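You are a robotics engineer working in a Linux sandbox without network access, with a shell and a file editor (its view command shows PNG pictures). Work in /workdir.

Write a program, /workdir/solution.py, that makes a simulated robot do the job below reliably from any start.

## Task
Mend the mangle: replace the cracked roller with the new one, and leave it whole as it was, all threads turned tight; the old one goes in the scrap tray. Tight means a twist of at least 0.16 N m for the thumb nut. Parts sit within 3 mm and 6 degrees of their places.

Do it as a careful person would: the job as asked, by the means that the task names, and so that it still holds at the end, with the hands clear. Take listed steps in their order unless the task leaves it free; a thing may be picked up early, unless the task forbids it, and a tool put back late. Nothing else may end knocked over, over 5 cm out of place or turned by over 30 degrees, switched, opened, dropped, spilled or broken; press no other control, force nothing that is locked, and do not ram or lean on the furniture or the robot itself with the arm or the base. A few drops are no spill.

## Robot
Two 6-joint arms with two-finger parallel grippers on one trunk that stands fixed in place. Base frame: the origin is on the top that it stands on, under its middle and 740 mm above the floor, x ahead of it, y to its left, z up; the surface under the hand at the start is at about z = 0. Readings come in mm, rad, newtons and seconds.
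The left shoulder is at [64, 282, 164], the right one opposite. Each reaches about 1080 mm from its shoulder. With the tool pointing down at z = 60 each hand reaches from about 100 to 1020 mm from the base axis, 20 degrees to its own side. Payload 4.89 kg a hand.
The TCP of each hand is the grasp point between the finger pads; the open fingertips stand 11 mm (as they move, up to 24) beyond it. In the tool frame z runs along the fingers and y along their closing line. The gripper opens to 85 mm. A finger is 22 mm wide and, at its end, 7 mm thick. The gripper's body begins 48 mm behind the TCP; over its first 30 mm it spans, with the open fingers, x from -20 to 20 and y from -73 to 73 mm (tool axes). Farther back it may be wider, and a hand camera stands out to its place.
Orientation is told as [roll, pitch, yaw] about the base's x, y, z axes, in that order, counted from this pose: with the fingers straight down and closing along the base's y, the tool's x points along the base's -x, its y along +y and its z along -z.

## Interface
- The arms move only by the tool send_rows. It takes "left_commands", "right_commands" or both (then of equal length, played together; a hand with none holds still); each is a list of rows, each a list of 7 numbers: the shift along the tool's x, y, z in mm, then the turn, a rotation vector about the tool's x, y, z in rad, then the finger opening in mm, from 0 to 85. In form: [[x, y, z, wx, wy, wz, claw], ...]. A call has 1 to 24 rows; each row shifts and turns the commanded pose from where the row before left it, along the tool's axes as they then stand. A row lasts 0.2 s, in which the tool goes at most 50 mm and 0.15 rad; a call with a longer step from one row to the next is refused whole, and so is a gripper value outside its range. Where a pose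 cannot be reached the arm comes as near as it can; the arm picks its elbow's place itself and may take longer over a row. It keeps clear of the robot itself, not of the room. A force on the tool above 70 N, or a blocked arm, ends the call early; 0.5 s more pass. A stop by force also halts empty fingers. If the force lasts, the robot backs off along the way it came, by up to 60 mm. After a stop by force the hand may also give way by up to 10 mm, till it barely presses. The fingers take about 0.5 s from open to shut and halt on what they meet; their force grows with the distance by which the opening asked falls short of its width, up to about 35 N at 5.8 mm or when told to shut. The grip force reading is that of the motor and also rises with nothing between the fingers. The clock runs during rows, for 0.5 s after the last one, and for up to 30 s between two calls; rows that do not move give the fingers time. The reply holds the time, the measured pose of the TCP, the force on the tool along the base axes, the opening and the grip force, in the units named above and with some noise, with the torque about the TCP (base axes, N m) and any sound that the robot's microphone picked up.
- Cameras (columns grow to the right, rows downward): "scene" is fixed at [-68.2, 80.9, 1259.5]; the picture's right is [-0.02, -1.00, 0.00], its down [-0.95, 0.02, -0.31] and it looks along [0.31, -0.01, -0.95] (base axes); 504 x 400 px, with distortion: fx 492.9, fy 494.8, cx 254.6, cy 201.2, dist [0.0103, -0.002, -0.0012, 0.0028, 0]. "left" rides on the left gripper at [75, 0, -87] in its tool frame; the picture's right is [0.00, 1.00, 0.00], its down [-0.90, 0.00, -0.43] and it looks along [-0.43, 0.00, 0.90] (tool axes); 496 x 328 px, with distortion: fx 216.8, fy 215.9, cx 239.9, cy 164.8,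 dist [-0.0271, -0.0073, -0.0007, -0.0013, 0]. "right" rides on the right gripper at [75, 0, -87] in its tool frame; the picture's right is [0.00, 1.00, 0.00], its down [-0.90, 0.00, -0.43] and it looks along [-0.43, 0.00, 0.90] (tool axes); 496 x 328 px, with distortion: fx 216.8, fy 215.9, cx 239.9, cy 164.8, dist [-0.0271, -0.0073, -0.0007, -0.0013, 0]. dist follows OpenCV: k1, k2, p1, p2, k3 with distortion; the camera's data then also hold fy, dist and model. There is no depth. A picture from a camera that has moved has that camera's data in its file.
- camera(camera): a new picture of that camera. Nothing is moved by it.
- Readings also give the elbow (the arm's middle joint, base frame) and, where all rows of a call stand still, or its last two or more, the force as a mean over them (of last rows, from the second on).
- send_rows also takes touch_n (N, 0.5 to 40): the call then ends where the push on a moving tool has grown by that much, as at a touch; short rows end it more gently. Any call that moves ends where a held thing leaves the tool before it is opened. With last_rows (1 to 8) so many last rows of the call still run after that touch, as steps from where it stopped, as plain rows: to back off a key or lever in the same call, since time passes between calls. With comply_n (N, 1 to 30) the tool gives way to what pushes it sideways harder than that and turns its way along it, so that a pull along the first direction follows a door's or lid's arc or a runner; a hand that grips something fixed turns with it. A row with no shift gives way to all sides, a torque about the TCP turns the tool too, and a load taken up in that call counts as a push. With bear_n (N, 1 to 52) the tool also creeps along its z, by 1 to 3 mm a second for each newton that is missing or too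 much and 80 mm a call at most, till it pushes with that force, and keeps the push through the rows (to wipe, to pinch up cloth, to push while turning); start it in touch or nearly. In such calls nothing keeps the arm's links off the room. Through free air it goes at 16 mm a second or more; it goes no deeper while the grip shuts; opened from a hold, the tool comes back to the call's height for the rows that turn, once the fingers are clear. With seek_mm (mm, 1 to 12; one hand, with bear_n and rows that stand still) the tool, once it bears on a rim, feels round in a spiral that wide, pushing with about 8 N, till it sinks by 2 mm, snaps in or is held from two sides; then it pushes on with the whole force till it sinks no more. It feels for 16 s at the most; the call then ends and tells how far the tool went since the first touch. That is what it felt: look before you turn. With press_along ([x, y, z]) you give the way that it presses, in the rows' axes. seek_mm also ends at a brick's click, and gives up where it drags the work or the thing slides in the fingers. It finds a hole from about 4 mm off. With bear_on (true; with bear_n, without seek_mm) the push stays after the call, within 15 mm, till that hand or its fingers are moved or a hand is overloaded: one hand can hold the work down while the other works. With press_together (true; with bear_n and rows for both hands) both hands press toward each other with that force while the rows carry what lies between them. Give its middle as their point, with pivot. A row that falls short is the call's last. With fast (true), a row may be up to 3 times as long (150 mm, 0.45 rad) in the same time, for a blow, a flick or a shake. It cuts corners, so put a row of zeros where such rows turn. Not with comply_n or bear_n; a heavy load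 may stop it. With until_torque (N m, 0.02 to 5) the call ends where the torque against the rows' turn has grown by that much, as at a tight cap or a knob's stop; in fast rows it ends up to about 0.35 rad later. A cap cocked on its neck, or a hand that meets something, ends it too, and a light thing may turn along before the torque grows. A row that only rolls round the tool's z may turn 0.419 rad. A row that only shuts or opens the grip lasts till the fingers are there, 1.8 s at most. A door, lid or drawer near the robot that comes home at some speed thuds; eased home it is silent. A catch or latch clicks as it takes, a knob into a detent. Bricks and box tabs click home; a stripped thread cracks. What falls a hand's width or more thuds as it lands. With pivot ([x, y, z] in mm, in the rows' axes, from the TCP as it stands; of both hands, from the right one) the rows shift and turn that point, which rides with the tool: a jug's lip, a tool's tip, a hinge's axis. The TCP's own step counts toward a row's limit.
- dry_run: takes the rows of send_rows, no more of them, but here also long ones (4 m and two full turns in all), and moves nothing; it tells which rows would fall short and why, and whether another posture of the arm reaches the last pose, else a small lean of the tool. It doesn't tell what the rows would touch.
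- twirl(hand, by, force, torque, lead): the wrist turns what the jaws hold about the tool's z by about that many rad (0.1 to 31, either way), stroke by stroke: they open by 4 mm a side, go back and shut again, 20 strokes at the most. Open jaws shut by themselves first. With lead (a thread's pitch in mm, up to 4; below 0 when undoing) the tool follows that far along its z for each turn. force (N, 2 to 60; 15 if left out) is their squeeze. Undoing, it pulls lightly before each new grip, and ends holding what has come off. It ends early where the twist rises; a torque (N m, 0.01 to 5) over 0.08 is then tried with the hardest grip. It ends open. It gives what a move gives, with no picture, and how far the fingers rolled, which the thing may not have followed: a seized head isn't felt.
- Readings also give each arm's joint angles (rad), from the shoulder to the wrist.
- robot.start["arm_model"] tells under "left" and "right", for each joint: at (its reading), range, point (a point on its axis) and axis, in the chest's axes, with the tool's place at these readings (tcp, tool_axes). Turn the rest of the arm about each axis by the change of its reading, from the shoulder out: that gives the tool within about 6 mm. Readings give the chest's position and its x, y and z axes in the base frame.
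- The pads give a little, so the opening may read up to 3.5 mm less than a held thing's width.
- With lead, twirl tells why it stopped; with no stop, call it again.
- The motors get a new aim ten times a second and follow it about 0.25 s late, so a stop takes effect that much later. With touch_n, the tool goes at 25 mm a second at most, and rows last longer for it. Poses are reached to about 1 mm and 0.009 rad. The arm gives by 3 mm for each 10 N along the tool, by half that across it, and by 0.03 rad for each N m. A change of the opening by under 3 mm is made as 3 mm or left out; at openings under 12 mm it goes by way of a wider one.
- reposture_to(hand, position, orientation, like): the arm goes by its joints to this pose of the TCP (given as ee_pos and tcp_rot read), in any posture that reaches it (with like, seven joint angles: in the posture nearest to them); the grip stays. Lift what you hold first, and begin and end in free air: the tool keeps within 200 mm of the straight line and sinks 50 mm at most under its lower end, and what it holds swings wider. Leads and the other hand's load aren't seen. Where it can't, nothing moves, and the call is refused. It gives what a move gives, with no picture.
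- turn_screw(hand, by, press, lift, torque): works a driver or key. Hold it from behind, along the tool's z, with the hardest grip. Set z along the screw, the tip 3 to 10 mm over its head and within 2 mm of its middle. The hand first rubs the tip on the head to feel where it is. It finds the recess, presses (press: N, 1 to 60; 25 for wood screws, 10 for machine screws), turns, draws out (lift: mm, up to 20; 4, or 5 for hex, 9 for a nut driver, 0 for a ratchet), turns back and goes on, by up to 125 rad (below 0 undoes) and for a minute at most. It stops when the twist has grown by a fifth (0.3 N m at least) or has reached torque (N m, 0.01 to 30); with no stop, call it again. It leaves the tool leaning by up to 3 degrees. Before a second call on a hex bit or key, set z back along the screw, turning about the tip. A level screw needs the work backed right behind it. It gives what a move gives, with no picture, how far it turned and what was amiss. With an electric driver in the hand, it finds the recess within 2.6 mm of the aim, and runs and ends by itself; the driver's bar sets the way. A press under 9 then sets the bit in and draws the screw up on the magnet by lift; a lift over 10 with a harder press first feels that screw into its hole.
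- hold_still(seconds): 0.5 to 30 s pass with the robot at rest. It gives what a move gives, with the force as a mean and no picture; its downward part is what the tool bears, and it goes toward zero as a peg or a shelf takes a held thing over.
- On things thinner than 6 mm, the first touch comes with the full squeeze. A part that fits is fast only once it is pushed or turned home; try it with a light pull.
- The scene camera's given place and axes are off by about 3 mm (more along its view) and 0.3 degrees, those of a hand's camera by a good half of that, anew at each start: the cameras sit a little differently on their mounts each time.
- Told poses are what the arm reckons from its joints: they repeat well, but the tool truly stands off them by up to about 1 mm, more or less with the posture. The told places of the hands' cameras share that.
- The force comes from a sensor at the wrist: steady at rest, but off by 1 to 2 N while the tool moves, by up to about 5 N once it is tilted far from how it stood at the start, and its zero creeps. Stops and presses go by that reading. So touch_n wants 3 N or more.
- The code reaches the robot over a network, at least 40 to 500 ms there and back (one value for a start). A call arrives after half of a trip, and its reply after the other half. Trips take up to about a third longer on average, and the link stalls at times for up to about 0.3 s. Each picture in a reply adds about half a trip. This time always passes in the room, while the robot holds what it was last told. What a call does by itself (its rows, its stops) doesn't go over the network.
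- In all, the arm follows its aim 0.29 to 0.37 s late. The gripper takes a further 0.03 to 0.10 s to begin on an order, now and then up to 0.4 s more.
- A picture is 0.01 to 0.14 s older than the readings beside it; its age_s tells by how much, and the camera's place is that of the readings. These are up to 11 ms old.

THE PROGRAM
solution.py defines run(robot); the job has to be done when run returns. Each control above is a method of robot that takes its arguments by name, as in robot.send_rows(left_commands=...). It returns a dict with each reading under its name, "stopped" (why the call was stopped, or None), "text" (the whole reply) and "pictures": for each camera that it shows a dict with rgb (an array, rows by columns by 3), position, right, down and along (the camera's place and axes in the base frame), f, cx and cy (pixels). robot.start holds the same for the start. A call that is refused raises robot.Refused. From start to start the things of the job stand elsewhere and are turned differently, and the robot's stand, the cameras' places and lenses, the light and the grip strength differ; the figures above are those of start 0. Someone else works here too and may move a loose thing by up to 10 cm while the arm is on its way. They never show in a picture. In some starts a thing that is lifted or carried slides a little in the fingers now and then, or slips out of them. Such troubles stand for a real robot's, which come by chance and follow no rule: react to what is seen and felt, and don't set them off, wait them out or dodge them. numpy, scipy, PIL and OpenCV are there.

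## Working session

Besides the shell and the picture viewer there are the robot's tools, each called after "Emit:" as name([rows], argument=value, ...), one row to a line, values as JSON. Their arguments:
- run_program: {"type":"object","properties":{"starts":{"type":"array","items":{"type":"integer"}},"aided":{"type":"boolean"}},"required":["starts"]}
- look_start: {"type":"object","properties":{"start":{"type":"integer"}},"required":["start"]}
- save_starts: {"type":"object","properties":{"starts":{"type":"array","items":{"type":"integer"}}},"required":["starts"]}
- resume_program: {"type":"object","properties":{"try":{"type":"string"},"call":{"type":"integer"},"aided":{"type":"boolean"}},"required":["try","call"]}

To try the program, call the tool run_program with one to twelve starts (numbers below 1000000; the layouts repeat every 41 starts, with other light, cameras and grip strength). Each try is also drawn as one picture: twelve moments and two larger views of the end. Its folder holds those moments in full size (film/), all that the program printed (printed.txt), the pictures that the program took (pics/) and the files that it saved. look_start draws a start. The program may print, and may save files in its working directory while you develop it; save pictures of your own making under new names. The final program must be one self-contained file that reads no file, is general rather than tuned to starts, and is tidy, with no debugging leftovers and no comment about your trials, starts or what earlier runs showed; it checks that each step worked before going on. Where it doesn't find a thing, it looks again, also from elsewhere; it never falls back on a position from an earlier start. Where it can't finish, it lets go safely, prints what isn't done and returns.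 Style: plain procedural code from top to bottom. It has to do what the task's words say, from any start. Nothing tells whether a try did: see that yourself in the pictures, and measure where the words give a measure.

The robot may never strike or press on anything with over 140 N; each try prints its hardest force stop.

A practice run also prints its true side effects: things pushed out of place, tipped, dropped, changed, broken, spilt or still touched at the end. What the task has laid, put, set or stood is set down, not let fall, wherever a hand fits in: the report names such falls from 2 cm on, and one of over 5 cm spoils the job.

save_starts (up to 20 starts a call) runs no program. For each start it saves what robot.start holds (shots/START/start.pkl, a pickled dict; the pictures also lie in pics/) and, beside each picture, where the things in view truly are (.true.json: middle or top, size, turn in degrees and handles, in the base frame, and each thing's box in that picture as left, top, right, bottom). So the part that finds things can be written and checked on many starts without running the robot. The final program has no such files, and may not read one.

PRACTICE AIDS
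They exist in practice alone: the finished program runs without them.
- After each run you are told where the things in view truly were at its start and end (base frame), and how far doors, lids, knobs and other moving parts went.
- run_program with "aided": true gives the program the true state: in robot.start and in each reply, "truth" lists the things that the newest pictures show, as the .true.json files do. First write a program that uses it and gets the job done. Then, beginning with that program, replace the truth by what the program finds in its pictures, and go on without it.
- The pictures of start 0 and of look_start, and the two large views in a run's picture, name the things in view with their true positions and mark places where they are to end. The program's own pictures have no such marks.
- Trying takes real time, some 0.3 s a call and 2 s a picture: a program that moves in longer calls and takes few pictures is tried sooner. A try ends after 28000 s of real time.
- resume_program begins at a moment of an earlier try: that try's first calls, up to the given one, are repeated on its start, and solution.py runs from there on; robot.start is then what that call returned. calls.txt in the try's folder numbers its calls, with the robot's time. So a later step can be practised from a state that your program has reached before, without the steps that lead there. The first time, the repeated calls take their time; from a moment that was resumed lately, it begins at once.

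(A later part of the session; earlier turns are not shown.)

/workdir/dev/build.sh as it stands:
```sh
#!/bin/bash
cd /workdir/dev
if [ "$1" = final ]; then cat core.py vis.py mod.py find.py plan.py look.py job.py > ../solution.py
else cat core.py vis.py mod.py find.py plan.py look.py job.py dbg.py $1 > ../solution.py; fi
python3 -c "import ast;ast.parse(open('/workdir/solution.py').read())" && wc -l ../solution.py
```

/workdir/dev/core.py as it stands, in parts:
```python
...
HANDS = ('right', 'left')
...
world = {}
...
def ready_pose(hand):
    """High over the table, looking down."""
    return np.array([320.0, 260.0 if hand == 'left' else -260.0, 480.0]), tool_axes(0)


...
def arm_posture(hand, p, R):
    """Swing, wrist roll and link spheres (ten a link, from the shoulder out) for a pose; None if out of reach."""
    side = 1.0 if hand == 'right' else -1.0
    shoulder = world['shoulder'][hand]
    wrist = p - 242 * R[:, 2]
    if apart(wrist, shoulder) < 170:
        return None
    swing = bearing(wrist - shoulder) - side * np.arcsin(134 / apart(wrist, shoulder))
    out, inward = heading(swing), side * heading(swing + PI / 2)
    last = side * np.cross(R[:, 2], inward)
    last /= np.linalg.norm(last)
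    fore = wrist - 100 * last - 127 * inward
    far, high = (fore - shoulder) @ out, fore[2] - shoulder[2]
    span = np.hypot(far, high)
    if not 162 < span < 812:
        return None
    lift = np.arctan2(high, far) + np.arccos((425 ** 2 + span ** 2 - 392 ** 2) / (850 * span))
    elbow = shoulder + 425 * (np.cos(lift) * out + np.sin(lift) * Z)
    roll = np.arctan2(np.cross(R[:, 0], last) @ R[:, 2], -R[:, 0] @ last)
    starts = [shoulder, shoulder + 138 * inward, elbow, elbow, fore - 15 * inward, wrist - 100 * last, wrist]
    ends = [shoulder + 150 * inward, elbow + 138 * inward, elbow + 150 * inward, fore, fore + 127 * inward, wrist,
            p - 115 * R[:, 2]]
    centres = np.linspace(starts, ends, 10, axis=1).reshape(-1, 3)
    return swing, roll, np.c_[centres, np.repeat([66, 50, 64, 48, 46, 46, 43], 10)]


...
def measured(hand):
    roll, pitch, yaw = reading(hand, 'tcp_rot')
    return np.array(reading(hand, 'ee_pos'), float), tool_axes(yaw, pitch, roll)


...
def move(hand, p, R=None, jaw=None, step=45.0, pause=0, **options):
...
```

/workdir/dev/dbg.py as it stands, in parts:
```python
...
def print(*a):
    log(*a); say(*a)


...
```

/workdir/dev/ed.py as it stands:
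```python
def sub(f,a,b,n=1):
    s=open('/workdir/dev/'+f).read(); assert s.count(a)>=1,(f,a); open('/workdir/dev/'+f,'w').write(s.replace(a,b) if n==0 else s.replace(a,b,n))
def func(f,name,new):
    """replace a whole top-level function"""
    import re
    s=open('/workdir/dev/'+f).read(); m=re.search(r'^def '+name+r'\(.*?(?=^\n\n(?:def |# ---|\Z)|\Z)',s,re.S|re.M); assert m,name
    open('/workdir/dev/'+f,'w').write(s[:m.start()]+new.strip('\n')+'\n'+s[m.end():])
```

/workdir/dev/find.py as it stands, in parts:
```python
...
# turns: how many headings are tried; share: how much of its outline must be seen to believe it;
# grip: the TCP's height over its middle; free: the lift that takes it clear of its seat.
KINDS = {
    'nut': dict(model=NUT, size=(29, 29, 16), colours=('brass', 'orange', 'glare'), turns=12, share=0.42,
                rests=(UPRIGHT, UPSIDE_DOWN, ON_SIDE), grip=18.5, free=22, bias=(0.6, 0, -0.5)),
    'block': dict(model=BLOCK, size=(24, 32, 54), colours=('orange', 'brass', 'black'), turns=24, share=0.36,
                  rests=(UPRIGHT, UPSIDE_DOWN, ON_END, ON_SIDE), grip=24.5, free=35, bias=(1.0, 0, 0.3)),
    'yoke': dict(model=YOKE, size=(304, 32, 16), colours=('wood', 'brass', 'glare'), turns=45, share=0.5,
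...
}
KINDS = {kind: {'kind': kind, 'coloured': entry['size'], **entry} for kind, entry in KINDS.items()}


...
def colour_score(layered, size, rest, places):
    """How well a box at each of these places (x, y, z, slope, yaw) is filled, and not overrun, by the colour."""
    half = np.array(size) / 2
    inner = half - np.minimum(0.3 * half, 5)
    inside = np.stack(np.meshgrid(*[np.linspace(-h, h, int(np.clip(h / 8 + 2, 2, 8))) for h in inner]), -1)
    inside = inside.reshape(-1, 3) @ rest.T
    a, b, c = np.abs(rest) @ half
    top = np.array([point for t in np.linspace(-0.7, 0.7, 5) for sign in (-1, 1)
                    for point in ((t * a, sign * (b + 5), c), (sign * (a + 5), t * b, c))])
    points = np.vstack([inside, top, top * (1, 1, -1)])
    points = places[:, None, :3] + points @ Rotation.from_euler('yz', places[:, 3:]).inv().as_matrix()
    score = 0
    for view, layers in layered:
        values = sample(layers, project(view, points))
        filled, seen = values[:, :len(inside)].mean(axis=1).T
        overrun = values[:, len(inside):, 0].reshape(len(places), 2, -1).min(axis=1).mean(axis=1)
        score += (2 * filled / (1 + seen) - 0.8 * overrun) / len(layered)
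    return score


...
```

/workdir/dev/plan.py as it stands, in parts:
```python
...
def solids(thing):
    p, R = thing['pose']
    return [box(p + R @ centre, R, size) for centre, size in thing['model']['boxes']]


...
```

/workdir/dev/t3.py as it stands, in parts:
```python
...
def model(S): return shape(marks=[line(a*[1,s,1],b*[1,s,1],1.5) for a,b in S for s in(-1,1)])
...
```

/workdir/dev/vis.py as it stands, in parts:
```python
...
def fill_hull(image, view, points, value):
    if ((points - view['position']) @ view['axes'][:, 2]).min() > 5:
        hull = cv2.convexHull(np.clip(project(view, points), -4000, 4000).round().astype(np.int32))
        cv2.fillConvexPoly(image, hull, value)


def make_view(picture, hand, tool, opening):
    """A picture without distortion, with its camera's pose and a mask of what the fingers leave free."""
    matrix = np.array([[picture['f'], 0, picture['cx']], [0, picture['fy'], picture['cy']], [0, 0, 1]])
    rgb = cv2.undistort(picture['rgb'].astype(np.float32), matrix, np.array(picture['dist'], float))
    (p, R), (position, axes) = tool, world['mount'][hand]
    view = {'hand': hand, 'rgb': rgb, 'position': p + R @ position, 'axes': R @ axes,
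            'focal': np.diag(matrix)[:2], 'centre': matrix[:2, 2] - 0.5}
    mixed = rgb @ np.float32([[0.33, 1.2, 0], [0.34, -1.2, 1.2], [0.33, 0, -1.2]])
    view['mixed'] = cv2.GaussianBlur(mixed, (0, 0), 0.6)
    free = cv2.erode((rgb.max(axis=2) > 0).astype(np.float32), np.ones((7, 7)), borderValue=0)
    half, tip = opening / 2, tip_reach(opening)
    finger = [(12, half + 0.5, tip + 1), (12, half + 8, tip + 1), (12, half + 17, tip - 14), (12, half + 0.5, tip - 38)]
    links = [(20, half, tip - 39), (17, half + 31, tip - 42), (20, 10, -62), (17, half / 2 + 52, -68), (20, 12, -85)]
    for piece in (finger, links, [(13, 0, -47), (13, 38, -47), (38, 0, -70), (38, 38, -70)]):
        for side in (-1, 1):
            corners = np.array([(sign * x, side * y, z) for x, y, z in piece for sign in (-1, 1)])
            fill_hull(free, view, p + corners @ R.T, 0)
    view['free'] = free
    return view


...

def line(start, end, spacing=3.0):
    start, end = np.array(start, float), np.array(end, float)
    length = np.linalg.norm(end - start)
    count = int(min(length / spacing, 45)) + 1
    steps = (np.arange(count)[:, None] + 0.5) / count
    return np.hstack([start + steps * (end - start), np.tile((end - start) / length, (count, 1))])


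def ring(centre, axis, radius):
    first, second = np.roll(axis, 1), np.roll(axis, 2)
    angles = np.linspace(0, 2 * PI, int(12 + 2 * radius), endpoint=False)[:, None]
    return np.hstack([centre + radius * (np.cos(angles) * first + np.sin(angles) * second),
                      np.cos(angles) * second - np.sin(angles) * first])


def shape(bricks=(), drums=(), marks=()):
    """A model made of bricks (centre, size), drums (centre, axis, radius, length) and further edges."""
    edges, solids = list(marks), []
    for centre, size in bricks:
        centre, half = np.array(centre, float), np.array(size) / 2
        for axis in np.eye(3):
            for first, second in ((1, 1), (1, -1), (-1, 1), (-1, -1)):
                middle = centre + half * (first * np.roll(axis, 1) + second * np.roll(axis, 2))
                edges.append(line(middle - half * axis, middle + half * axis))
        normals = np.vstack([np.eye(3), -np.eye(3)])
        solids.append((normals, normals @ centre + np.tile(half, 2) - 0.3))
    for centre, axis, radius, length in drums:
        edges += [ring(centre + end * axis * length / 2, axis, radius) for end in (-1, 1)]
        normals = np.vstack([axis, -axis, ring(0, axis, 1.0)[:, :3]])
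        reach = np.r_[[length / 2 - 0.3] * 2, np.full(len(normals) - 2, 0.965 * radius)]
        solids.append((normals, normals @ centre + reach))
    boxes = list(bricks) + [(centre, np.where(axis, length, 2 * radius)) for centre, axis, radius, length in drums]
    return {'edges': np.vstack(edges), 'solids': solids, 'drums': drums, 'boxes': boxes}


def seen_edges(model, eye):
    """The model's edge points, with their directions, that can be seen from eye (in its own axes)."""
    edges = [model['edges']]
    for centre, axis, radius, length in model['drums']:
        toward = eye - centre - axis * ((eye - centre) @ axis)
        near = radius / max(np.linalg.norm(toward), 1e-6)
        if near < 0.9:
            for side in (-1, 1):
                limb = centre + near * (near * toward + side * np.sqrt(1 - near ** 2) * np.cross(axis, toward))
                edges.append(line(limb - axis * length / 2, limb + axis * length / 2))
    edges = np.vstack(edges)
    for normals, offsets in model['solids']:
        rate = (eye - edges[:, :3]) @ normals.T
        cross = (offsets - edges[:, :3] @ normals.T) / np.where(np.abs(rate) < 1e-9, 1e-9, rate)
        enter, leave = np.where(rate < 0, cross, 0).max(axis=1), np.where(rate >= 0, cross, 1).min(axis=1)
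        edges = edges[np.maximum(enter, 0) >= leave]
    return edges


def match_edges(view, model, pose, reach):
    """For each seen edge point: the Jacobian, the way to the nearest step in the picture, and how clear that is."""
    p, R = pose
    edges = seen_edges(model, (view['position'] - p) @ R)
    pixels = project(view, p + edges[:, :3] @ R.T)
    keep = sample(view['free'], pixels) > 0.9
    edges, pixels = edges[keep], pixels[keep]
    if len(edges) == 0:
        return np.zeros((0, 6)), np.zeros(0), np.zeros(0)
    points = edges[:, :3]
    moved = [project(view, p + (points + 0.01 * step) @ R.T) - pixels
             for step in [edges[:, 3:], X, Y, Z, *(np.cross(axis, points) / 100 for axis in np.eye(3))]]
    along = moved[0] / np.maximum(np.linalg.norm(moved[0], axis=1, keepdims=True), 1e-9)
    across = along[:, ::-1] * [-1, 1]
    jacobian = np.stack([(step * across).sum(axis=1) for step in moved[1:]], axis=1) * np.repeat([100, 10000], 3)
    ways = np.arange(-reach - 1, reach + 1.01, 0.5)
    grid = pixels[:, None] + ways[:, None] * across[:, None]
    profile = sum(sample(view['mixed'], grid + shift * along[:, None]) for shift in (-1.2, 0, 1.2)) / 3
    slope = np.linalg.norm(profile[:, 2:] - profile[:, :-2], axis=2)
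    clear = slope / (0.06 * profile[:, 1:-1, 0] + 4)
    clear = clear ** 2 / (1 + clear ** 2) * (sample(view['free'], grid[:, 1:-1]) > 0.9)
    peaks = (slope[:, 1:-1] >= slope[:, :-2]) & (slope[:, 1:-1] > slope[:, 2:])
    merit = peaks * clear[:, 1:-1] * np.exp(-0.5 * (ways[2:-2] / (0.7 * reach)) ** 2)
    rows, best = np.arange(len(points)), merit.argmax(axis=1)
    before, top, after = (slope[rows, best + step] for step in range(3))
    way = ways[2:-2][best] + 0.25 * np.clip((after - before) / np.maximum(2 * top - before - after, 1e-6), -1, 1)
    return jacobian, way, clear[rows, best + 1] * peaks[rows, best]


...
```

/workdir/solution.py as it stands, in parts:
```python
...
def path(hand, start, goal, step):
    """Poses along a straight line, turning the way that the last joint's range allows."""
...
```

```bash
cd /workdir/dev && python3 - <<'E'
from ed import sub
sub('core.py',"""    lift = np.arctan2(high, far) + np.arccos((425 ** 2 + span ** 2 - 392 ** 2) / (850 * span))
    elbow = shoulder + 425 * (np.cos(lift) * out + np.sin(lift) * Z)""","""    rise = np.arctan2(high, far) + np.arccos((425 ** 2 + span ** 2 - 392 ** 2) / (850 * span))
    elbow = shoulder + 425 * (np.cos(rise) * out + np.sin(rise) * Z)""")
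sub('vis.py',"""            corners = np.array([(sign * x, side * y, z) for x, y, z in piece for sign in (-1, 1)])
            fill_hull(free, view, p + corners @ R.T, 0)""","""            points = np.array([(sign * x, side * y, z) for x, y, z in piece for sign in (-1, 1)])
            fill_hull(free, view, p + points @ R.T, 0)""")
sub('vis.py',"def line(start, end, spacing=3.0):\n","def line(start, end, pitch=3.0):\n    \"\"\"Points along a straight edge, each with the edge's direction.\"\"\"\n")
sub('vis.py',"min(length / spacing, 45)","min(length / pitch, 45)")
sub('vis.py',"def ring(centre, axis, radius):\n","def ring(centre, axis, radius):\n    \"\"\"Points round a circular edge, each with the edge's direction.\"\"\"\n")
sub('vis.py',"    edges, solids = list(marks), []","    edges, hulls = list(marks), []")
sub('vis.py',"        solids.append((normals, normals @ centre + np.tile(half, 2) - 0.3))","        hulls.append((normals, normals @ centre + np.tile(half, 2) - 0.3))")
sub('vis.py',"        solids.append((normals, normals @ centre + reach))","        hulls.append((normals, normals @ centre + reach))")
sub('vis.py',"'solids': solids,","'hulls': hulls,")
sub('vis.py',"in model['solids']:","in model['hulls']:")
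sub('vis.py',"    before, top, after = (","    before, peak, after = (")
sub('vis.py',"np.maximum(2 * top - before - after, 1e-6)","np.maximum(2 * peak - before - after, 1e-6)")
sub('find.py',"""    top = np.array([point for t in np.linspace(-0.7, 0.7, 5) for sign in (-1, 1)
                    for point in ((t * a, sign * (b + 5), c), (sign * (a + 5), t * b, c))])
    points = np.vstack([inside, top, top * (1, 1, -1)])""","""    rim = np.array([point for t in np.linspace(-0.7, 0.7, 5) for sign in (-1, 1)
                    for point in ((t * a, sign * (b + 5), c), (sign * (a + 5), t * b, c))])
    points = np.vstack([inside, rim, rim * (1, 1, -1)])""")
sub('mod.py',"""# grip: the TCP's height over its middle; free: the lift that takes it clear of its seat.""","""# grip: the TCP's height over its middle; free: the lift that takes it clear of its seat;
# bias: how far its outline, seen between the fingers, stands off its true place (tool axes).""")
sub('mod.py',"""KINDS = {kind: {'kind': kind, 'coloured': entry['size'], **entry} for kind, entry in KINDS.items()}
""","") if "KINDS = {kind" in open('mod.py').read() else None
E
grep -n "KINDS\[" *.py | grep -v "^t[0-9]" | head; grep -n "bias" find.py mod.py | head -3
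```

```text
look.py:252:    p = make_out(dict(KINDS['plate'], name='the mangle'), views, 0.3)[0]
look.py:253:    yoke = dict(KINDS['yoke'], name='the yoke', rests=(UPRIGHT,))
plan.py:7:    thing = dict(KINDS[kind], name=name, seat=seat, pose=seat, at='seat' if seat else None)
find.py:12:                rests=(UPRIGHT, UPSIDE_DOWN, ON_SIDE), grip=18.5, free=22, bias=(0.6, 0, -0.5)),
find.py:14:                  rests=(UPRIGHT, UPSIDE_DOWN, ON_END, ON_SIDE), grip=24.5, free=35, bias=(1.0, 0, 0.3)),
find.py:16:                 rests=(UPRIGHT, ON_SIDE), grip=17.5, free=46, bias=(0, 0, 1.8)),Traceback (most recent call last):
  File "<stdin>", line 23, in <module>
  File "/workdir/dev/ed.py", line 2, in sub
    s=open('/workdir/dev/'+f).read(); assert s.count(a)>=1,(f,a); open('/workdir/dev/'+f,'w').write(s.replace(a,b) if n==0 else s.replace(a,b,n))
                                             ^^^^^^^^^^^^^
AssertionError: ('mod.py', "# grip: the TCP's height over its middle; free: the lift that takes it clear of its seat.")
```

```bash
cd /workdir/dev && python3 - <<'E'
from ed import sub
sub('find.py',"""# grip: the TCP's height over its middle; free: the lift that takes it clear of its seat.""","""# grip: the TCP's height over its middle; free: the lift that takes it clear of its seat;
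# bias: how far its outline, seen between the fingers, stands off its true place (tool axes).""")
E
./build.sh final && diff <(cat old/v22/{core,vis,mod,find,plan,look,job}.py) ../solution.py; python3 -c "
import sys; sys.path.insert(0,'/workdir'); import solution; print('ok')"; rm -rf /workdir/__pycache__
```

```text
1584 ../solution.py
139,140c139,140
<     lift = np.arctan2(high, far) + np.arccos((425 ** 2 + span ** 2 - 392 ** 2) / (850 * span))
<     elbow = shoulder + 425 * (np.cos(lift) * out + np.sin(lift) * Z)
---
>     rise = np.arctan2(high, far) + np.arccos((425 ** 2 + span ** 2 - 392 ** 2) / (850 * span))
>     elbow = shoulder + 425 * (np.cos(rise) * out + np.sin(rise) * Z)
341,342c341,342
<             corners = np.array([(sign * x, side * y, z) for x, y, z in piece for sign in (-1, 1)])
<             fill_hull(free, view, p + corners @ R.T, 0)
---
>             points = np.array([(sign * x, side * y, z) for x, y, z in piece for sign in (-1, 1)])
>             fill_hull(free, view, p + points @ R.T, 0)
349c349,350
< def line(start, end, spacing=3.0):
---
> def line(start, end, pitch=3.0):
>     """Points along a straight edge, each with the edge's direction."""
352c353
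<     count = int(min(length / spacing, 45)) + 1
---
>     count = int(min(length / pitch, 45)) + 1
357a359
>     """Points round a circular edge, each with the edge's direction."""
366c368
<     edges, solids = list(marks), []
---
>     edges, hulls = list(marks), []
374c376
<         solids.append((normals, normals @ centre + np.tile(half, 2) - 0.3))
---
>         hulls.append((normals, normals @ centre + np.tile(half, 2) - 0.3))
379c381
<         solids.append((normals, normals @ centre + reach))
---
>         hulls.append((normals, normals @ centre + reach))
381c383
<     return {'edges': np.vstack(edges), 'solids': solids, 'drums': drums, 'boxes': boxes}
---
>     return {'edges': np.vstack(edges), 'hulls': hulls, 'drums': drums, 'boxes': boxes}
395c397
<     for normals, offsets in model['solids']:
---
>     for normals, offsets in model['hulls']:
427,428c429,430
<     before, top, after = (slope[rows, best + step] for step in range(3))
<     way = ways[2:-2][best] + 0.25 * np.clip((after - before) / np.maximum(2 * top - before - after, 1e-6), -1, 1)
---
>     before, peak, after = (slope[rows, best + step] for step in range(3))
>     way = ways[2:-2][best] + 0.25 * np.clip((after - before) / np.maximum(2 * peak - before - after, 1e-6), -1, 1)
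500c502,503
< # grip: the TCP's height over its middle; free: the lift that takes it clear of its seat.
---
> # grip: the TCP's height over its middle; free: the lift that takes it clear of its seat;
> # bias: how far its outline, seen between the fingers, stands off its true place (tool axes).
569c572
<     top = np.array([point for t in np.linspace(-0.7, 0.7, 5) for sign in (-1, 1)
---
>     rim = np.array([point for t in np.linspace(-0.7, 0.7, 5) for sign in (-1, 1)
571c574
<     points = np.vstack([inside, top, top * (1, 1, -1)])
---
>     points = np.vstack([inside, rim, rim * (1, 1, -1)])
ok
```

Emit:
run_program(starts=[500000,500001,500002,500003,500004,500005,500006,500007,500008,500009,500010,500011], aided=false)

```text
start 500000: the program ran to its end; ended at 949 s after 488 calls; force stops 0; side effects: none; picture: runs/026_start500000/film.png
truly, at the start (base frame, mm): new roller middle [326.0, 296.0, 21.0], turned 96.0 degrees; bearing block middle [248.0, 250.0, 166.0], turned -90.0 degrees; bearing block middle [248.0, 50.0, 166.0], turned -90.0 degrees; yoke bar middle [247.0, 150.0, 201.0], turned -90.0 degrees; thumb nut middle [248.0, 287.0, 217.0], turned -90.0 degrees; thumb nut middle [248.0, 13.0, 217.0], turned -90.0 degrees; cracked roller middle [249.0, 150.0, 130.0], turned -90.0 degrees; scrap top [268.0, -195.0, 4.0], turned -90.0 degrees; mangle leaflet middle [508.0, 432.0, 133.0], turned -93.0 degrees; cranked lower roller middle [248.0, 131.0, 84.0], turned to 0.0 degrees (shut 0.0, open 360.0)
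truly, at the end (base frame, mm): new roller middle [248.0, 151.0, 130.0], turned -90.0 degrees; bearing block middle [247.0, 250.0, 166.0], turned -90.0 degrees; bearing block middle [248.0, 50.0, 166.0], turned -90.0 degrees; yoke bar middle [248.0, 151.0, 201.0], turned -90.0 degrees; thumb nut middle [248.0, 287.0, 217.0], turned -114.0 degrees; thumb nut middle [248.0, 13.0, 217.0], turned -115.0 degrees; cracked roller middle [268.0, -192.0, 25.0], turned -180.0 degrees; scrap top [268.0, -195.0, 4.0], turned -90.0 degrees
truly, parts that move: cranked lower roller turns from 0 (shut) to 360 (open) degrees: 0 at the start, -0.2 to 0 on the way, -0.2 at the end
the right nut is tight at 0.44 N m
the left nut is tight at 0.52 N m
The mangle is mended.

start 500001: the program ran to its end; ended at 1042 s after 556 calls; force stops 0; side effects: none; picture: runs/026_start500001/film.png
truly, at the start (base frame, mm): new roller middle [313.0, 307.0, 21.0], turned 32.0 degrees; bearing block middle [348.0, 150.0, 166.0], turned -90.0 degrees; bearing block middle [348.0, -50.0, 166.0], turned -90.0 degrees; yoke bar middle [347.0, 50.0, 201.0], turned -90.0 degrees; thumb nut middle [348.0, 187.0, 217.0], turned -90.0 degrees; thumb nut middle [348.0, -87.0, 217.0], turned -90.0 degrees; cracked roller middle [349.0, 50.0, 130.0], turned -90.0 degrees; scrap top [368.0, -295.0, 4.0], turned -90.0 degrees; cranked lower roller middle [348.0, 31.0, 84.0], turned to 0.0 degrees (shut 0.0, open 360.0); mangle leaflet middle [633.0, 376.0, 133.0], turned -78.0 degrees
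truly, at the end (base frame, mm): new roller middle [348.0, 51.0, 130.0], turned 90.0 degrees; bearing block middle [347.0, 150.0, 166.0], turned 90.0 degrees; bearing block middle [347.0, -50.0, 166.0], turned -90.0 degrees; yoke bar middle [348.0, 49.0, 201.0], turned -90.0 degrees; thumb nut middle [348.0, 187.0, 217.0], turned 67.0 degrees; thumb nut middle [348.0, -87.0, 217.0], turned 38.0 degrees; cracked roller middle [369.0, -299.0, 25.0], turned -180.0 degrees; scrap top [368.0, -295.0, 4.0], turned -90.0 degrees
truly, parts that move: cranked lower roller turns from 0 (shut) to 360 (open) degrees: 0 at the start, 0 to 0.3 on the way, 0.3 at the end
the right nut is tight at 0.49 N m
the left nut is tight at 0.45 N m
The mangle is mended.

start 500002: the program ran to its end; ended at 1181 s after 553 calls; force stops 0; side effects: none; picture: runs/026_start500002/film.png
truly, at the start (base frame, mm): new roller middle [447.0, 131.0, 21.0], turned 98.0 degrees; bearing block middle [348.0, 150.0, 166.0], turned -90.0 degrees; bearing block middle [348.0, -50.0, 166.0], turned -90.0 degrees; yoke bar middle [347.0, 50.0, 201.0], turned -90.0 degrees; thumb nut middle [348.0, 187.0, 217.0], turned -90.0 degrees; thumb nut middle [348.0, -87.0, 217.0], turned -90.0 degrees; cracked roller middle [349.0, 50.0, 130.0], turned -90.0 degrees; scrap top [368.0, -295.0, 4.0], turned -90.0 degrees; cranked lower roller middle [348.0, 31.0, 84.0], turned to 0.0 degrees (shut 0.0, open 360.0); mangle leaflet middle [619.0, 281.0, 133.0], turned -89.0 degrees
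truly, at the end (base frame, mm): new roller middle [349.0, 50.0, 130.0], turned -90.0 degrees; bearing block middle [348.0, 150.0, 166.0], turned -90.0 degrees; bearing block middle [348.0, -50.0, 166.0], turned -90.0 degrees; yoke bar middle [348.0, 49.0, 201.0], turned -90.0 degrees; thumb nut middle [348.0, 187.0, 217.0], turned 66.0 degrees; thumb nut middle [348.0, -87.0, 217.0], turned -113.0 degrees; cracked roller middle [369.0, -298.0, 25.0], turned -180.0 degrees; scrap top [368.0, -295.0, 4.0], turned -90.0 degrees
truly, parts that move: cranked lower roller turns from 0 (shut) to 360 (open) degrees: 0 at the start, 0 to 0.3 on the way, 0.3 at the end
the right nut is tight at 0.57 N m
the left nut is tight at 0.48 N m
The mangle is mended.

start 500003: the program ran to its end; ended at 1181 s after 649 calls; force stops 0; side effects: none; picture: runs/026_start500003/film.png
truly, at the start (base frame, mm): new roller middle [371.0, 235.0, 21.0], turned -174.0 degrees; bearing block middle [298.0, 100.0, 166.0], turned -90.0 degrees; bearing block middle [298.0, -100.0, 166.0], turned -90.0 degrees; yoke bar middle [297.0, 0.0, 201.0], turned -90.0 degrees; thumb nut middle [298.0, 137.0, 217.0], turned -90.0 degrees; thumb nut middle [298.0, -137.0, 217.0], turned -90.0 degrees; cracked roller middle [299.0, 0.0, 130.0], turned -90.0 degrees; scrap top [318.0, -345.0, 4.0], turned -90.0 degrees; cranked lower roller middle [298.0, -19.0, 84.0], turned to 0.0 degrees (shut 0.0, open 360.0); mangle leaflet middle [626.0, 353.0, 133.0], turned -89.0 degrees
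truly, at the end (base frame, mm): new roller middle [299.0, 1.0, 130.0], turned -90.0 degrees; bearing block middle [297.0, 100.0, 166.0], turned 90.0 degrees; bearing block middle [297.0, -100.0, 166.0], turned -90.0 degrees; yoke bar middle [298.0, 0.0, 201.0], turned -90.0 degrees; thumb nut middle [298.0, 137.0, 217.0], turned 65.0 degrees; thumb nut middle [298.0, -137.0, 217.0], turned 66.0 degrees; cracked roller middle [319.0, -349.0, 25.0], turned -180.0 degrees; scrap top [318.0, -345.0, 4.0], turned -90.0 degrees
truly, parts that move: cranked lower roller turns from 0 (shut) to 360 (open) degrees: 0 at the start, 0 to 0 on the way, 0 at the end
the right nut is tight at 0.44 N m
the left nut is tight at 0.52 N m
The mangle is mended.

start 500004: the program ran to its end; ended at 1055 s after 471 calls; force stops 0; side effects: none; picture: runs/026_start500004/film.png
truly, at the start (base frame, mm): new roller middle [209.0, 173.0, 21.0], turned 87.0 degrees; bearing block middle [298.0, 150.0, 166.0], turned -90.0 degrees; bearing block middle [298.0, -50.0, 166.0], turned -90.0 degrees; yoke bar middle [297.0, 50.0, 201.0], turned -90.0 degrees; thumb nut middle [298.0, 187.0, 217.0], turned -90.0 degrees; thumb nut middle [298.0, -87.0, 217.0], turned -90.0 degrees; cracked roller middle [299.0, 50.0, 130.0], turned -90.0 degrees; scrap top [318.0, -295.0, 4.0], turned -90.0 degrees; cranked lower roller middle [298.0, 31.0, 84.0], turned to 0.0 degrees (shut 0.0, open 360.0); mangle leaflet middle [590.0, 376.0, 133.0], turned -98.0 degrees
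truly, at the end (base frame, mm): new roller middle [297.0, 50.0, 130.0], turned -90.0 degrees; bearing block middle [299.0, 150.0, 166.0], turned -90.0 degrees; bearing block middle [299.0, -50.0, 166.0], turned -90.0 degrees; yoke bar middle [298.0, 49.0, 201.0], turned -90.0 degrees; thumb nut middle [298.0, 187.0, 217.0], turned 66.0 degrees; thumb nut middle [298.0, -87.0, 217.0], turned 41.0 degrees; cracked roller middle [317.0, -290.0, 25.0], turned 178.0 degrees; scrap top [318.0, -295.0, 4.0], turned -90.0 degrees
truly, parts that move: cranked lower roller turns from 0 (shut) to 360 (open) degrees: 0 at the start, -0.7 to 0 on the way, -0.7 at the end
the right nut is tight at 0.56 N m
the left nut is tight at 0.54 N m
The mangle is mended.

start 500005: the program ran to its end; ended at 1273 s after 587 calls; force stops 0; side effects: none; picture: runs/026_start500005/film.png
truly, at the start (base frame, mm): new roller middle [355.0, 255.0, 36.0], turned 6.0 degrees; bearing block middle [298.0, 50.0, 166.0], turned -90.0 degrees; bearing block middle [298.0, -150.0, 166.0], turned -90.0 degrees; yoke bar middle [298.0, -50.0, 201.0], turned -90.0 degrees; thumb nut middle [298.0, 87.0, 217.0], turned -90.0 degrees; thumb nut middle [298.0, -187.0, 217.0], turned -90.0 degrees; cracked roller middle [298.0, -50.0, 130.0], turned -90.0 degrees; scrap top [318.0, -395.0, 4.0], turned -90.0 degrees; cranked lower roller middle [298.0, -69.0, 84.0], turned to 0.0 degrees (shut 0.0, open 360.0)
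truly, at the end (base frame, mm): new roller middle [299.0, -50.0, 130.0], turned -90.0 degrees; bearing block middle [297.0, -150.0, 166.0], turned -90.0 degrees; yoke bar middle [298.0, -49.0, 201.0], turned -90.0 degrees; thumb nut middle [298.0, -187.0, 217.0], turned 66.0 degrees; cracked roller middle [298.0, -401.0, 25.0], turned 180.0 degrees; scrap top [299.0, -395.0, 4.0], turned -90.0 degrees
truly, parts that move: cranked lower roller turns from 0 (shut) to 360 (open) degrees: 0 at the start, -0.1 to 0 on the way, -0 at the end
the right nut is tight at 0.52 N m
the left nut is tight at 0.60 N m
The mangle is mended.

start 500006: the program ran to its end; ended at 904 s after 468 calls; force stops 0; side effects: none; picture: runs/026_start500006/film.png
truly, at the start (base frame, mm): new roller middle [284.0, 322.0, 21.0], turned -171.0 degrees; bearing block middle [348.0, 150.0, 166.0], turned -90.0 degrees; bearing block middle [348.0, -50.0, 166.0], turned -90.0 degrees; yoke bar middle [347.0, 50.0, 201.0], turned -90.0 degrees; thumb nut middle [348.0, 187.0, 217.0], turned -90.0 degrees; thumb nut middle [348.0, -87.0, 217.0], turned -90.0 degrees; cracked roller middle [349.0, 50.0, 130.0], turned -90.0 degrees; scrap top [368.0, -295.0, 4.0], turned -90.0 degrees; mangle leaflet middle [589.0, 316.0, 133.0], turned -79.0 degrees; cranked lower roller middle [348.0, 31.0, 84.0], turned to 0.0 degrees (shut 0.0, open 360.0)
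truly, at the end (base frame, mm): new roller middle [349.0, 51.0, 130.0], turned 90.0 degrees; bearing block middle [347.0, 149.0, 166.0], turned -90.0 degrees; bearing block middle [347.0, -50.0, 166.0], turned -90.0 degrees; yoke bar middle [348.0, 49.0, 201.0], turned -90.0 degrees; thumb nut middle [348.0, 187.0, 217.0], turned 66.0 degrees; thumb nut middle [348.0, -87.0, 217.0], turned -40.0 degrees; cracked roller middle [368.0, -299.0, 25.0], turned -179.0 degrees; scrap top [368.0, -295.0, 4.0], turned -90.0 degrees
truly, parts that move: cranked lower roller turns from 0 (shut) to 360 (open) degrees: 0 at the start, 0 to 0.2 on the way, 0.2 at the end
the right nut is tight at 0.59 N m
the left nut is tight at 0.60 N m
The mangle is mended.

start 500007: the program ran to its end; ended at 1098 s after 477 calls; force stops 0; side effects: none; picture: runs/026_start500007/film.png
truly, at the start (base frame, mm): new roller middle [370.0, 371.0, 21.0], turned 2.0 degrees; bearing block middle [348.0, 50.0, 166.0], turned -90.0 degrees; bearing block middle [348.0, -150.0, 166.0], turned -90.0 degrees; yoke bar middle [347.0, -50.0, 201.0], turned -90.0 degrees; thumb nut middle [348.0, 87.0, 217.0], turned -90.0 degrees; thumb nut middle [348.0, -187.0, 217.0], turned -90.0 degrees; cracked roller middle [349.0, -50.0, 130.0], turned -90.0 degrees; scrap top [368.0, -395.0, 4.0], turned -90.0 degrees; cranked lower roller middle [348.0, -69.0, 84.0], turned to 0.0 degrees (shut 0.0, open 360.0)
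truly, at the end (base frame, mm): new roller middle [347.0, -49.0, 130.0], turned -90.0 degrees; bearing block middle [349.0, 50.0, 166.0], turned -90.0 degrees; bearing block middle [349.0, -150.0, 166.0], turned -90.0 degrees; yoke bar middle [349.0, -50.0, 201.0], turned -90.0 degrees; thumb nut middle [348.0, 87.0, 217.0], turned 57.0 degrees; thumb nut middle [348.0, -187.0, 217.0], turned 66.0 degrees; cracked roller middle [368.0, -400.0, 25.0], turned 180.0 degrees; scrap top [368.0, -395.0, 4.0], turned -90.0 degrees
truly, parts that move: cranked lower roller turns from 0 (shut) to 360 (open) degrees: 0 at the start, 0 to 0.6 on the way, 0.5 at the end
the right nut is tight at 0.55 N m
the left nut is tight at 0.47 N m
The mangle is mended.

start 500008: the program ran to its end; ended at 953 s after 471 calls; force stops 0; side effects: none; picture: runs/026_start500008/film.png
truly, at the start (base frame, mm): new roller middle [283.0, 329.0, 36.0], turned -13.0 degrees; bearing block middle [348.0, 150.0, 166.0], turned -90.0 degrees; bearing block middle [348.0, -50.0, 166.0], turned -90.0 degrees; yoke bar middle [348.0, 50.0, 201.0], turned -90.0 degrees; thumb nut middle [348.0, 187.0, 217.0], turned -90.0 degrees; thumb nut middle [348.0, -87.0, 217.0], turned -90.0 degrees; cracked roller middle [348.0, 50.0, 130.0], turned -90.0 degrees; scrap top [368.0, -295.0, 4.0], turned -90.0 degrees; cranked lower roller middle [348.0, 31.0, 84.0], turned to 0.0 degrees (shut 0.0, open 360.0)
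truly, at the end (base frame, mm): new roller middle [348.0, 51.0, 130.0], turned 90.0 degrees; bearing block middle [349.0, 149.0, 166.0], turned -90.0 degrees; bearing block middle [349.0, -50.0, 166.0], turned -90.0 degrees; yoke bar middle [348.0, 50.0, 201.0], turned -90.0 degrees; thumb nut middle [348.0, 187.0, 217.0], turned 67.0 degrees; thumb nut middle [348.0, -87.0, 217.0], turned 38.0 degrees; cracked roller middle [368.0, -298.0, 25.0], turned -180.0 degrees; scrap top [368.0, -295.0, 4.0], turned -90.0 degrees
truly, parts that move: cranked lower roller turns from 0 (shut) to 360 (open) degrees: 0 at the start, 0 to 0.2 on the way, 0.2 at the end
the right nut is tight at 0.52 N m
the left nut is tight at 0.44 N m
The mangle is mended.

start 500009: the program ran to its end; ended at 994 s after 502 calls; force stops 0; side effects: none; picture: runs/026_start500009/film.png
truly, at the start (base frame, mm): new roller middle [232.0, 152.0, 21.0], turned 5.0 degrees; bearing block middle [298.0, 50.0, 166.0], turned -90.0 degrees; bearing block middle [298.0, -150.0, 166.0], turned -90.0 degrees; yoke bar middle [297.0, -50.0, 201.0], turned -90.0 degrees; thumb nut middle [298.0, 87.0, 217.0], turned -90.0 degrees; thumb nut middle [298.0, -187.0, 217.0], turned -90.0 degrees; cracked roller middle [299.0, -50.0, 130.0], turned -90.0 degrees; scrap top [318.0, -395.0, 4.0], turned -90.0 degrees; mangle leaflet middle [540.0, 202.0, 133.0], turned -93.0 degrees; cranked lower roller middle [298.0, -69.0, 84.0], turned to 0.0 degrees (shut 0.0, open 360.0)
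truly, at the end (base frame, mm): new roller middle [297.0, -49.0, 130.0], turned -90.0 degrees; bearing block middle [299.0, 50.0, 166.0], turned -90.0 degrees; bearing block middle [299.0, -151.0, 166.0], turned -90.0 degrees; yoke bar middle [298.0, -50.0, 201.0], turned -90.0 degrees; thumb nut middle [298.0, 87.0, 217.0], turned -115.0 degrees; thumb nut middle [298.0, -187.0, 217.0], turned 124.0 degrees; cracked roller middle [319.0, -400.0, 25.0], turned 0.0 degrees; scrap top [318.0, -395.0, 4.0], turned -90.0 degrees
truly, parts that move: cranked lower roller turns from 0 (shut) to 360 (open) degrees: 0 at the start, 0 to 0.1 on the way, -0 at the end
the right nut is tight at 0.56 N m
the left nut is tight at 0.61 N m
The mangle is mended.

start 500010: the program ran to its end; ended at 1617 s after 799 calls; force stops 0; side effects: none; picture: runs/026_start500010/film.png
truly, at the start (base frame, mm): new roller middle [204.0, 167.0, 21.0], turned -127.0 degrees; bearing block middle [298.0, 100.0, 166.0], turned -90.0 degrees; bearing block middle [298.0, -100.0, 166.0], turned -90.0 degrees; yoke bar middle [297.0, 0.0, 201.0], turned -90.0 degrees; thumb nut middle [298.0, 137.0, 217.0], turned -90.0 degrees; thumb nut middle [298.0, -137.0, 217.0], turned -90.0 degrees; cracked roller middle [299.0, 0.0, 130.0], turned -90.0 degrees; scrap top [318.0, -345.0, 4.0], turned -90.0 degrees; cranked lower roller middle [298.0, -19.0, 84.0], turned to 0.0 degrees (shut 0.0, open 360.0)
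truly, at the end (base frame, mm): new roller middle [298.0, 0.0, 130.0], turned -90.0 degrees; bearing block middle [297.0, 99.0, 166.0], turned -90.0 degrees; yoke bar middle [298.0, -1.0, 201.0], turned -90.0 degrees; thumb nut middle [298.0, 137.0, 217.0], turned -26.0 degrees; cracked roller middle [320.0, -349.0, 25.0], turned -180.0 degrees; scrap top [318.0, -345.0, 4.0], turned -90.0 degrees
truly, parts that move: cranked lower roller turns from 0 (shut) to 360 (open) degrees: 0 at the start, 0 to 0.4 on the way, 0.4 at the end
the right nut is tight at 0.46 N m
the left nut is tight at 0.55 N m
The mangle is mended.

start 500011: the program ran to its end; ended at 1063 s after 543 calls; force stops 0; side effects: none; picture: runs/026_start500011/film.png
truly, at the start (base frame, mm): new roller middle [512.0, 250.0, 21.0], turned 106.0 degrees; bearing block middle [348.0, 150.0, 166.0], turned -90.0 degrees; bearing block middle [348.0, -50.0, 166.0], turned -90.0 degrees; yoke bar middle [348.0, 50.0, 201.0], turned -90.0 degrees; thumb nut middle [348.0, 187.0, 217.0], turned -90.0 degrees; thumb nut middle [348.0, -87.0, 217.0], turned -90.0 degrees; cracked roller middle [348.0, 50.0, 130.0], turned -90.0 degrees; scrap top [368.0, -295.0, 4.0], turned -90.0 degrees; cranked lower roller middle [348.0, 31.0, 84.0], turned to 0.0 degrees (shut 0.0, open 360.0)
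truly, at the end (base frame, mm): new roller middle [349.0, 51.0, 130.0], turned -90.0 degrees; bearing block middle [347.0, 150.0, 166.0], turned -90.0 degrees; bearing block middle [347.0, -50.0, 166.0], turned -90.0 degrees; yoke bar middle [348.0, 51.0, 201.0], turned -90.0 degrees; thumb nut middle [348.0, 187.0, 217.0], turned -114.0 degrees; thumb nut middle [348.0, -87.0, 217.0], turned 37.0 degrees; cracked roller middle [369.0, -297.0, 25.0], turned -179.0 degrees; scrap top [368.0, -295.0, 4.0], turned -90.0 degrees
truly, parts that move: cranked lower roller turns from 0 (shut) to 360 (open) degrees: 0 at the start, 0 to 0.4 on the way, 0.4 at the end
the right nut is tight at 0.67 N m
the left nut is tight at 0.48 N m
The mangle is mended.
```

```bash
cd /workdir/runs && ls 026_start500005 026_start500005/film | head -40; head -5 026_start500005/calls.txt; for d in 026_*; do echo $d hold_still $(grep -c hold_still $d/calls.txt) pics $(grep -c camera $d/calls.txt); done
```

```text
026_start500005:
calls.txt
film
film.png
pics
printed.txt
solution.py

026_start500005/film:
00_0s.png
01_48s.png
02_86s.png
03_142s.png
04_200s.png
05_313s.png
06_430s.png
07_629s.png
08_738s.png
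09_910s.png
10_1064s.png
11_1273s.png
1 1.8 s send_rows
2 3.1 s send_rows
3 6.9 s send_rows
4 10.6 s send_rows
5 14.3 s send_rows
026_start500000 hold_still 1 pics 34
026_start500001 hold_still 1 pics 40
026_start500002 hold_still 2 pics 39
026_start500003 hold_still 5 pics 59
026_start500004 hold_still 0 pics 30
026_start500005 hold_still 1 pics 44
026_start500006 hold_still 0 pics 29
026_start500007 hold_still 0 pics 30
026_start500008 hold_still 0 pics 30
026_start500009 hold_still 1 pics 37
026_start500010 hold_still 4 pics 76
026_start500011 hold_still 2 pics 43
```

View /workdir/runs/026_start500005/film.png

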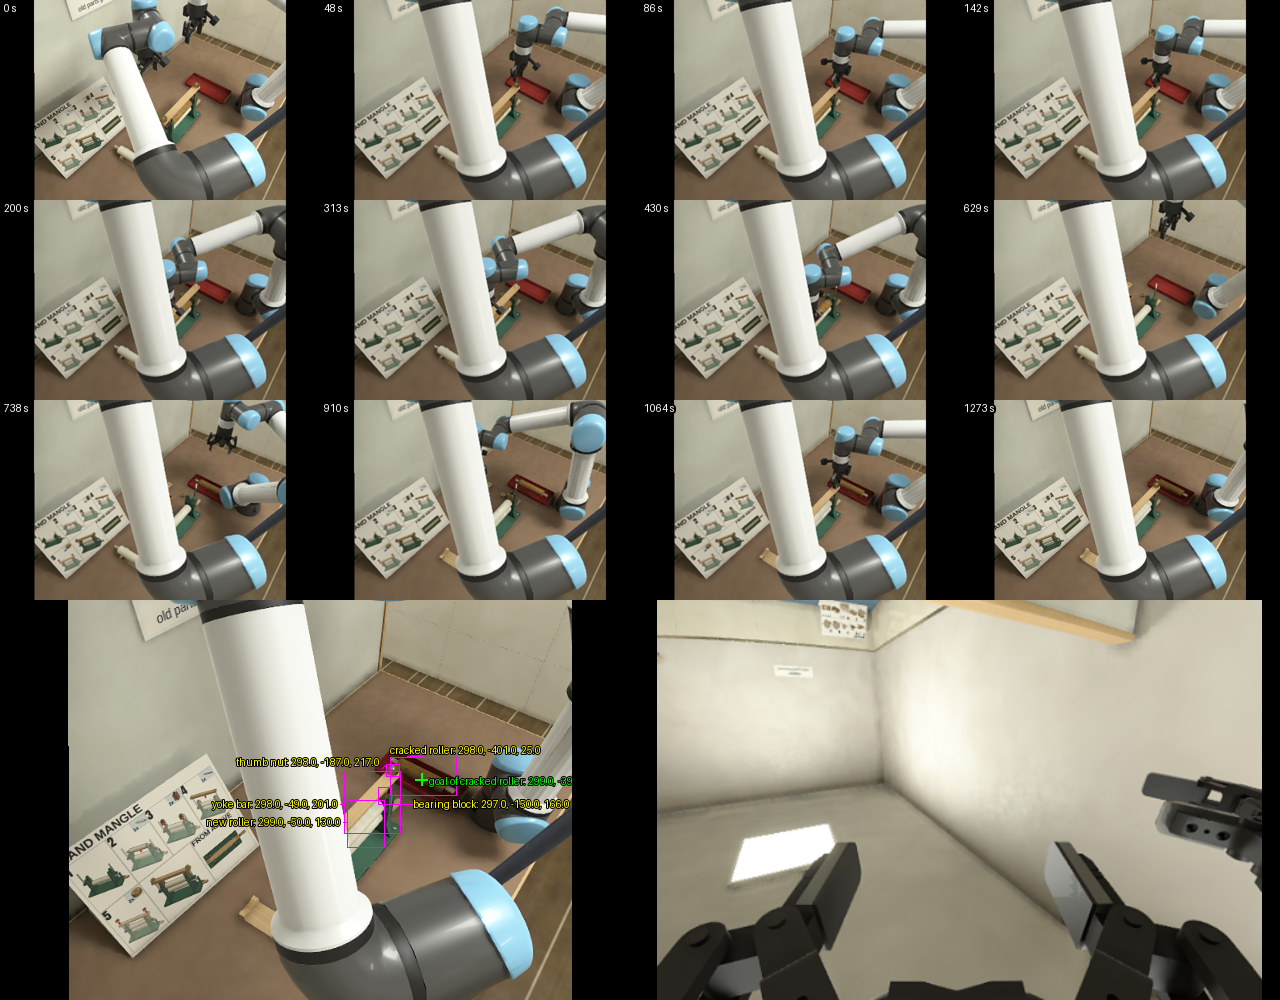

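View /workdir/runs/026_start500010/film.png

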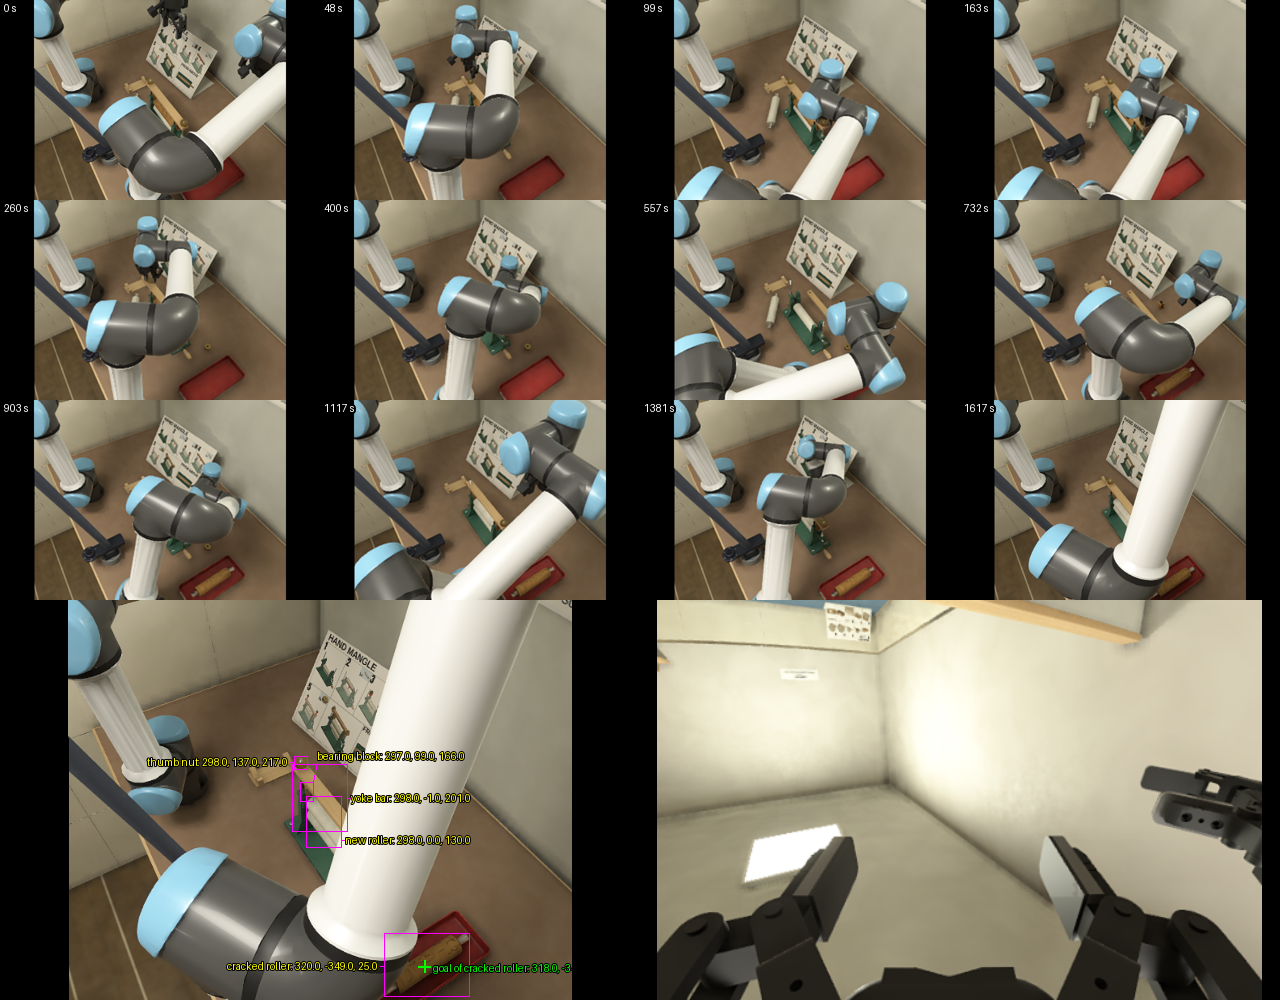

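```bash
cd /workdir/dev && mkdir -p old/v23 && cp core.py vis.py mod.py find.py plan.py look.py job.py dbg.py old/v23/ && cp ../solution.py old/v23/final.py && cat > probe.py <<'E'


def run(robot):
    world.update(robot=robot, reply=robot.start, load=None)
    world['aim'] = {hand: measured(hand) for hand in HANDS}
    world['jaw'] = {hand: 85 for hand in HANDS}
    world['shoulder'] = {'left': np.array([64, 282, 164.]), 'right': np.array([64, -282, 164.])}
    for hand in HANDS:
        move(hand, *ready_pose(hand))
E
cat core.py probe.py > ../solution.py; tail -2 ../runs/026_start500005/calls.txt ../runs/026_start500010/calls.txt 2>/dev/null || (tail -n2 ../runs/026_start500005/calls.txt; tail -n2 ../runs/026_start500010/calls.txt)
```

```text
586 1269.4 s send_rows
587 1273.1 s send_rows
798 1613.1 s send_rows
799 1616.7 s send_rows
```

Emit:
resume_program(try="026_start500005", call=587)

```text
start 500005: the program ran to its end; ended at 1281 s after 2 calls; force stops 0; side effects: none; picture: runs/027_start500005/film.png
truly, at the start (base frame, mm): new roller middle [355.0, 255.0, 36.0], turned 6.0 degrees; bearing block middle [298.0, 50.0, 166.0], turned -90.0 degrees; bearing block middle [298.0, -150.0, 166.0], turned -90.0 degrees; yoke bar middle [298.0, -50.0, 201.0], turned -90.0 degrees; thumb nut middle [298.0, 87.0, 217.0], turned -90.0 degrees; thumb nut middle [298.0, -187.0, 217.0], turned -90.0 degrees; cracked roller middle [298.0, -50.0, 130.0], turned -90.0 degrees; scrap top [318.0, -395.0, 4.0], turned -90.0 degrees; cranked lower roller middle [298.0, -69.0, 84.0], turned to 0.0 degrees (shut 0.0, open 360.0)
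truly, at the end (base frame, mm): new roller middle [299.0, -50.0, 130.0], turned -90.0 degrees; bearing block middle [297.0, 50.0, 166.0], turned -90.0 degrees; bearing block middle [297.0, -150.0, 166.0], turned -90.0 degrees; yoke bar middle [298.0, -49.0, 201.0], turned -90.0 degrees; thumb nut middle [298.0, 87.0, 217.0], turned -124.0 degrees; thumb nut middle [298.0, -187.0, 217.0], turned 66.0 degrees; cracked roller middle [298.0, -401.0, 25.0], turned 180.0 degrees; scrap top [299.0, -395.0, 4.0], turned -90.0 degrees; cranked lower roller middle [298.0, -69.0, 84.0], turned to -0.0 degrees (shut 0.0, open 360.0)
truly, parts that move: cranked lower roller turns from 0 (shut) to 360 (open) degrees: 0 at the start, -0.1 to 0 on the way, -0 at the end
```

Emit:
resume_program(try="026_start500010", call=799)

```text
start 500010: the program ran to its end; ended at 1624 s after 2 calls; force stops 0; side effects: none; picture: runs/028_start500010/film.png
truly, at the start (base frame, mm): new roller middle [204.0, 167.0, 21.0], turned -127.0 degrees; bearing block middle [298.0, 100.0, 166.0], turned -90.0 degrees; bearing block middle [298.0, -100.0, 166.0], turned -90.0 degrees; yoke bar middle [297.0, 0.0, 201.0], turned -90.0 degrees; thumb nut middle [298.0, 137.0, 217.0], turned -90.0 degrees; thumb nut middle [298.0, -137.0, 217.0], turned -90.0 degrees; cracked roller middle [299.0, 0.0, 130.0], turned -90.0 degrees; scrap top [318.0, -345.0, 4.0], turned -90.0 degrees; cranked lower roller middle [298.0, -19.0, 84.0], turned to 0.0 degrees (shut 0.0, open 360.0)
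truly, at the end (base frame, mm): new roller middle [298.0, 0.0, 130.0], turned -90.0 degrees; bearing block middle [297.0, 99.0, 166.0], turned -90.0 degrees; bearing block middle [297.0, -101.0, 166.0], turned -90.0 degrees; yoke bar middle [298.0, -1.0, 201.0], turned -90.0 degrees; thumb nut middle [298.0, 137.0, 217.0], turned -26.0 degrees; thumb nut middle [298.0, -137.0, 217.0], turned -146.0 degrees; cracked roller middle [320.0, -349.0, 25.0], turned -180.0 degrees; scrap top [318.0, -345.0, 4.0], turned -90.0 degrees
truly, parts that move: cranked lower roller turns from 0 (shut) to 360 (open) degrees: 0 at the start, 0 to 0.4 on the way, 0.4 at the end
```

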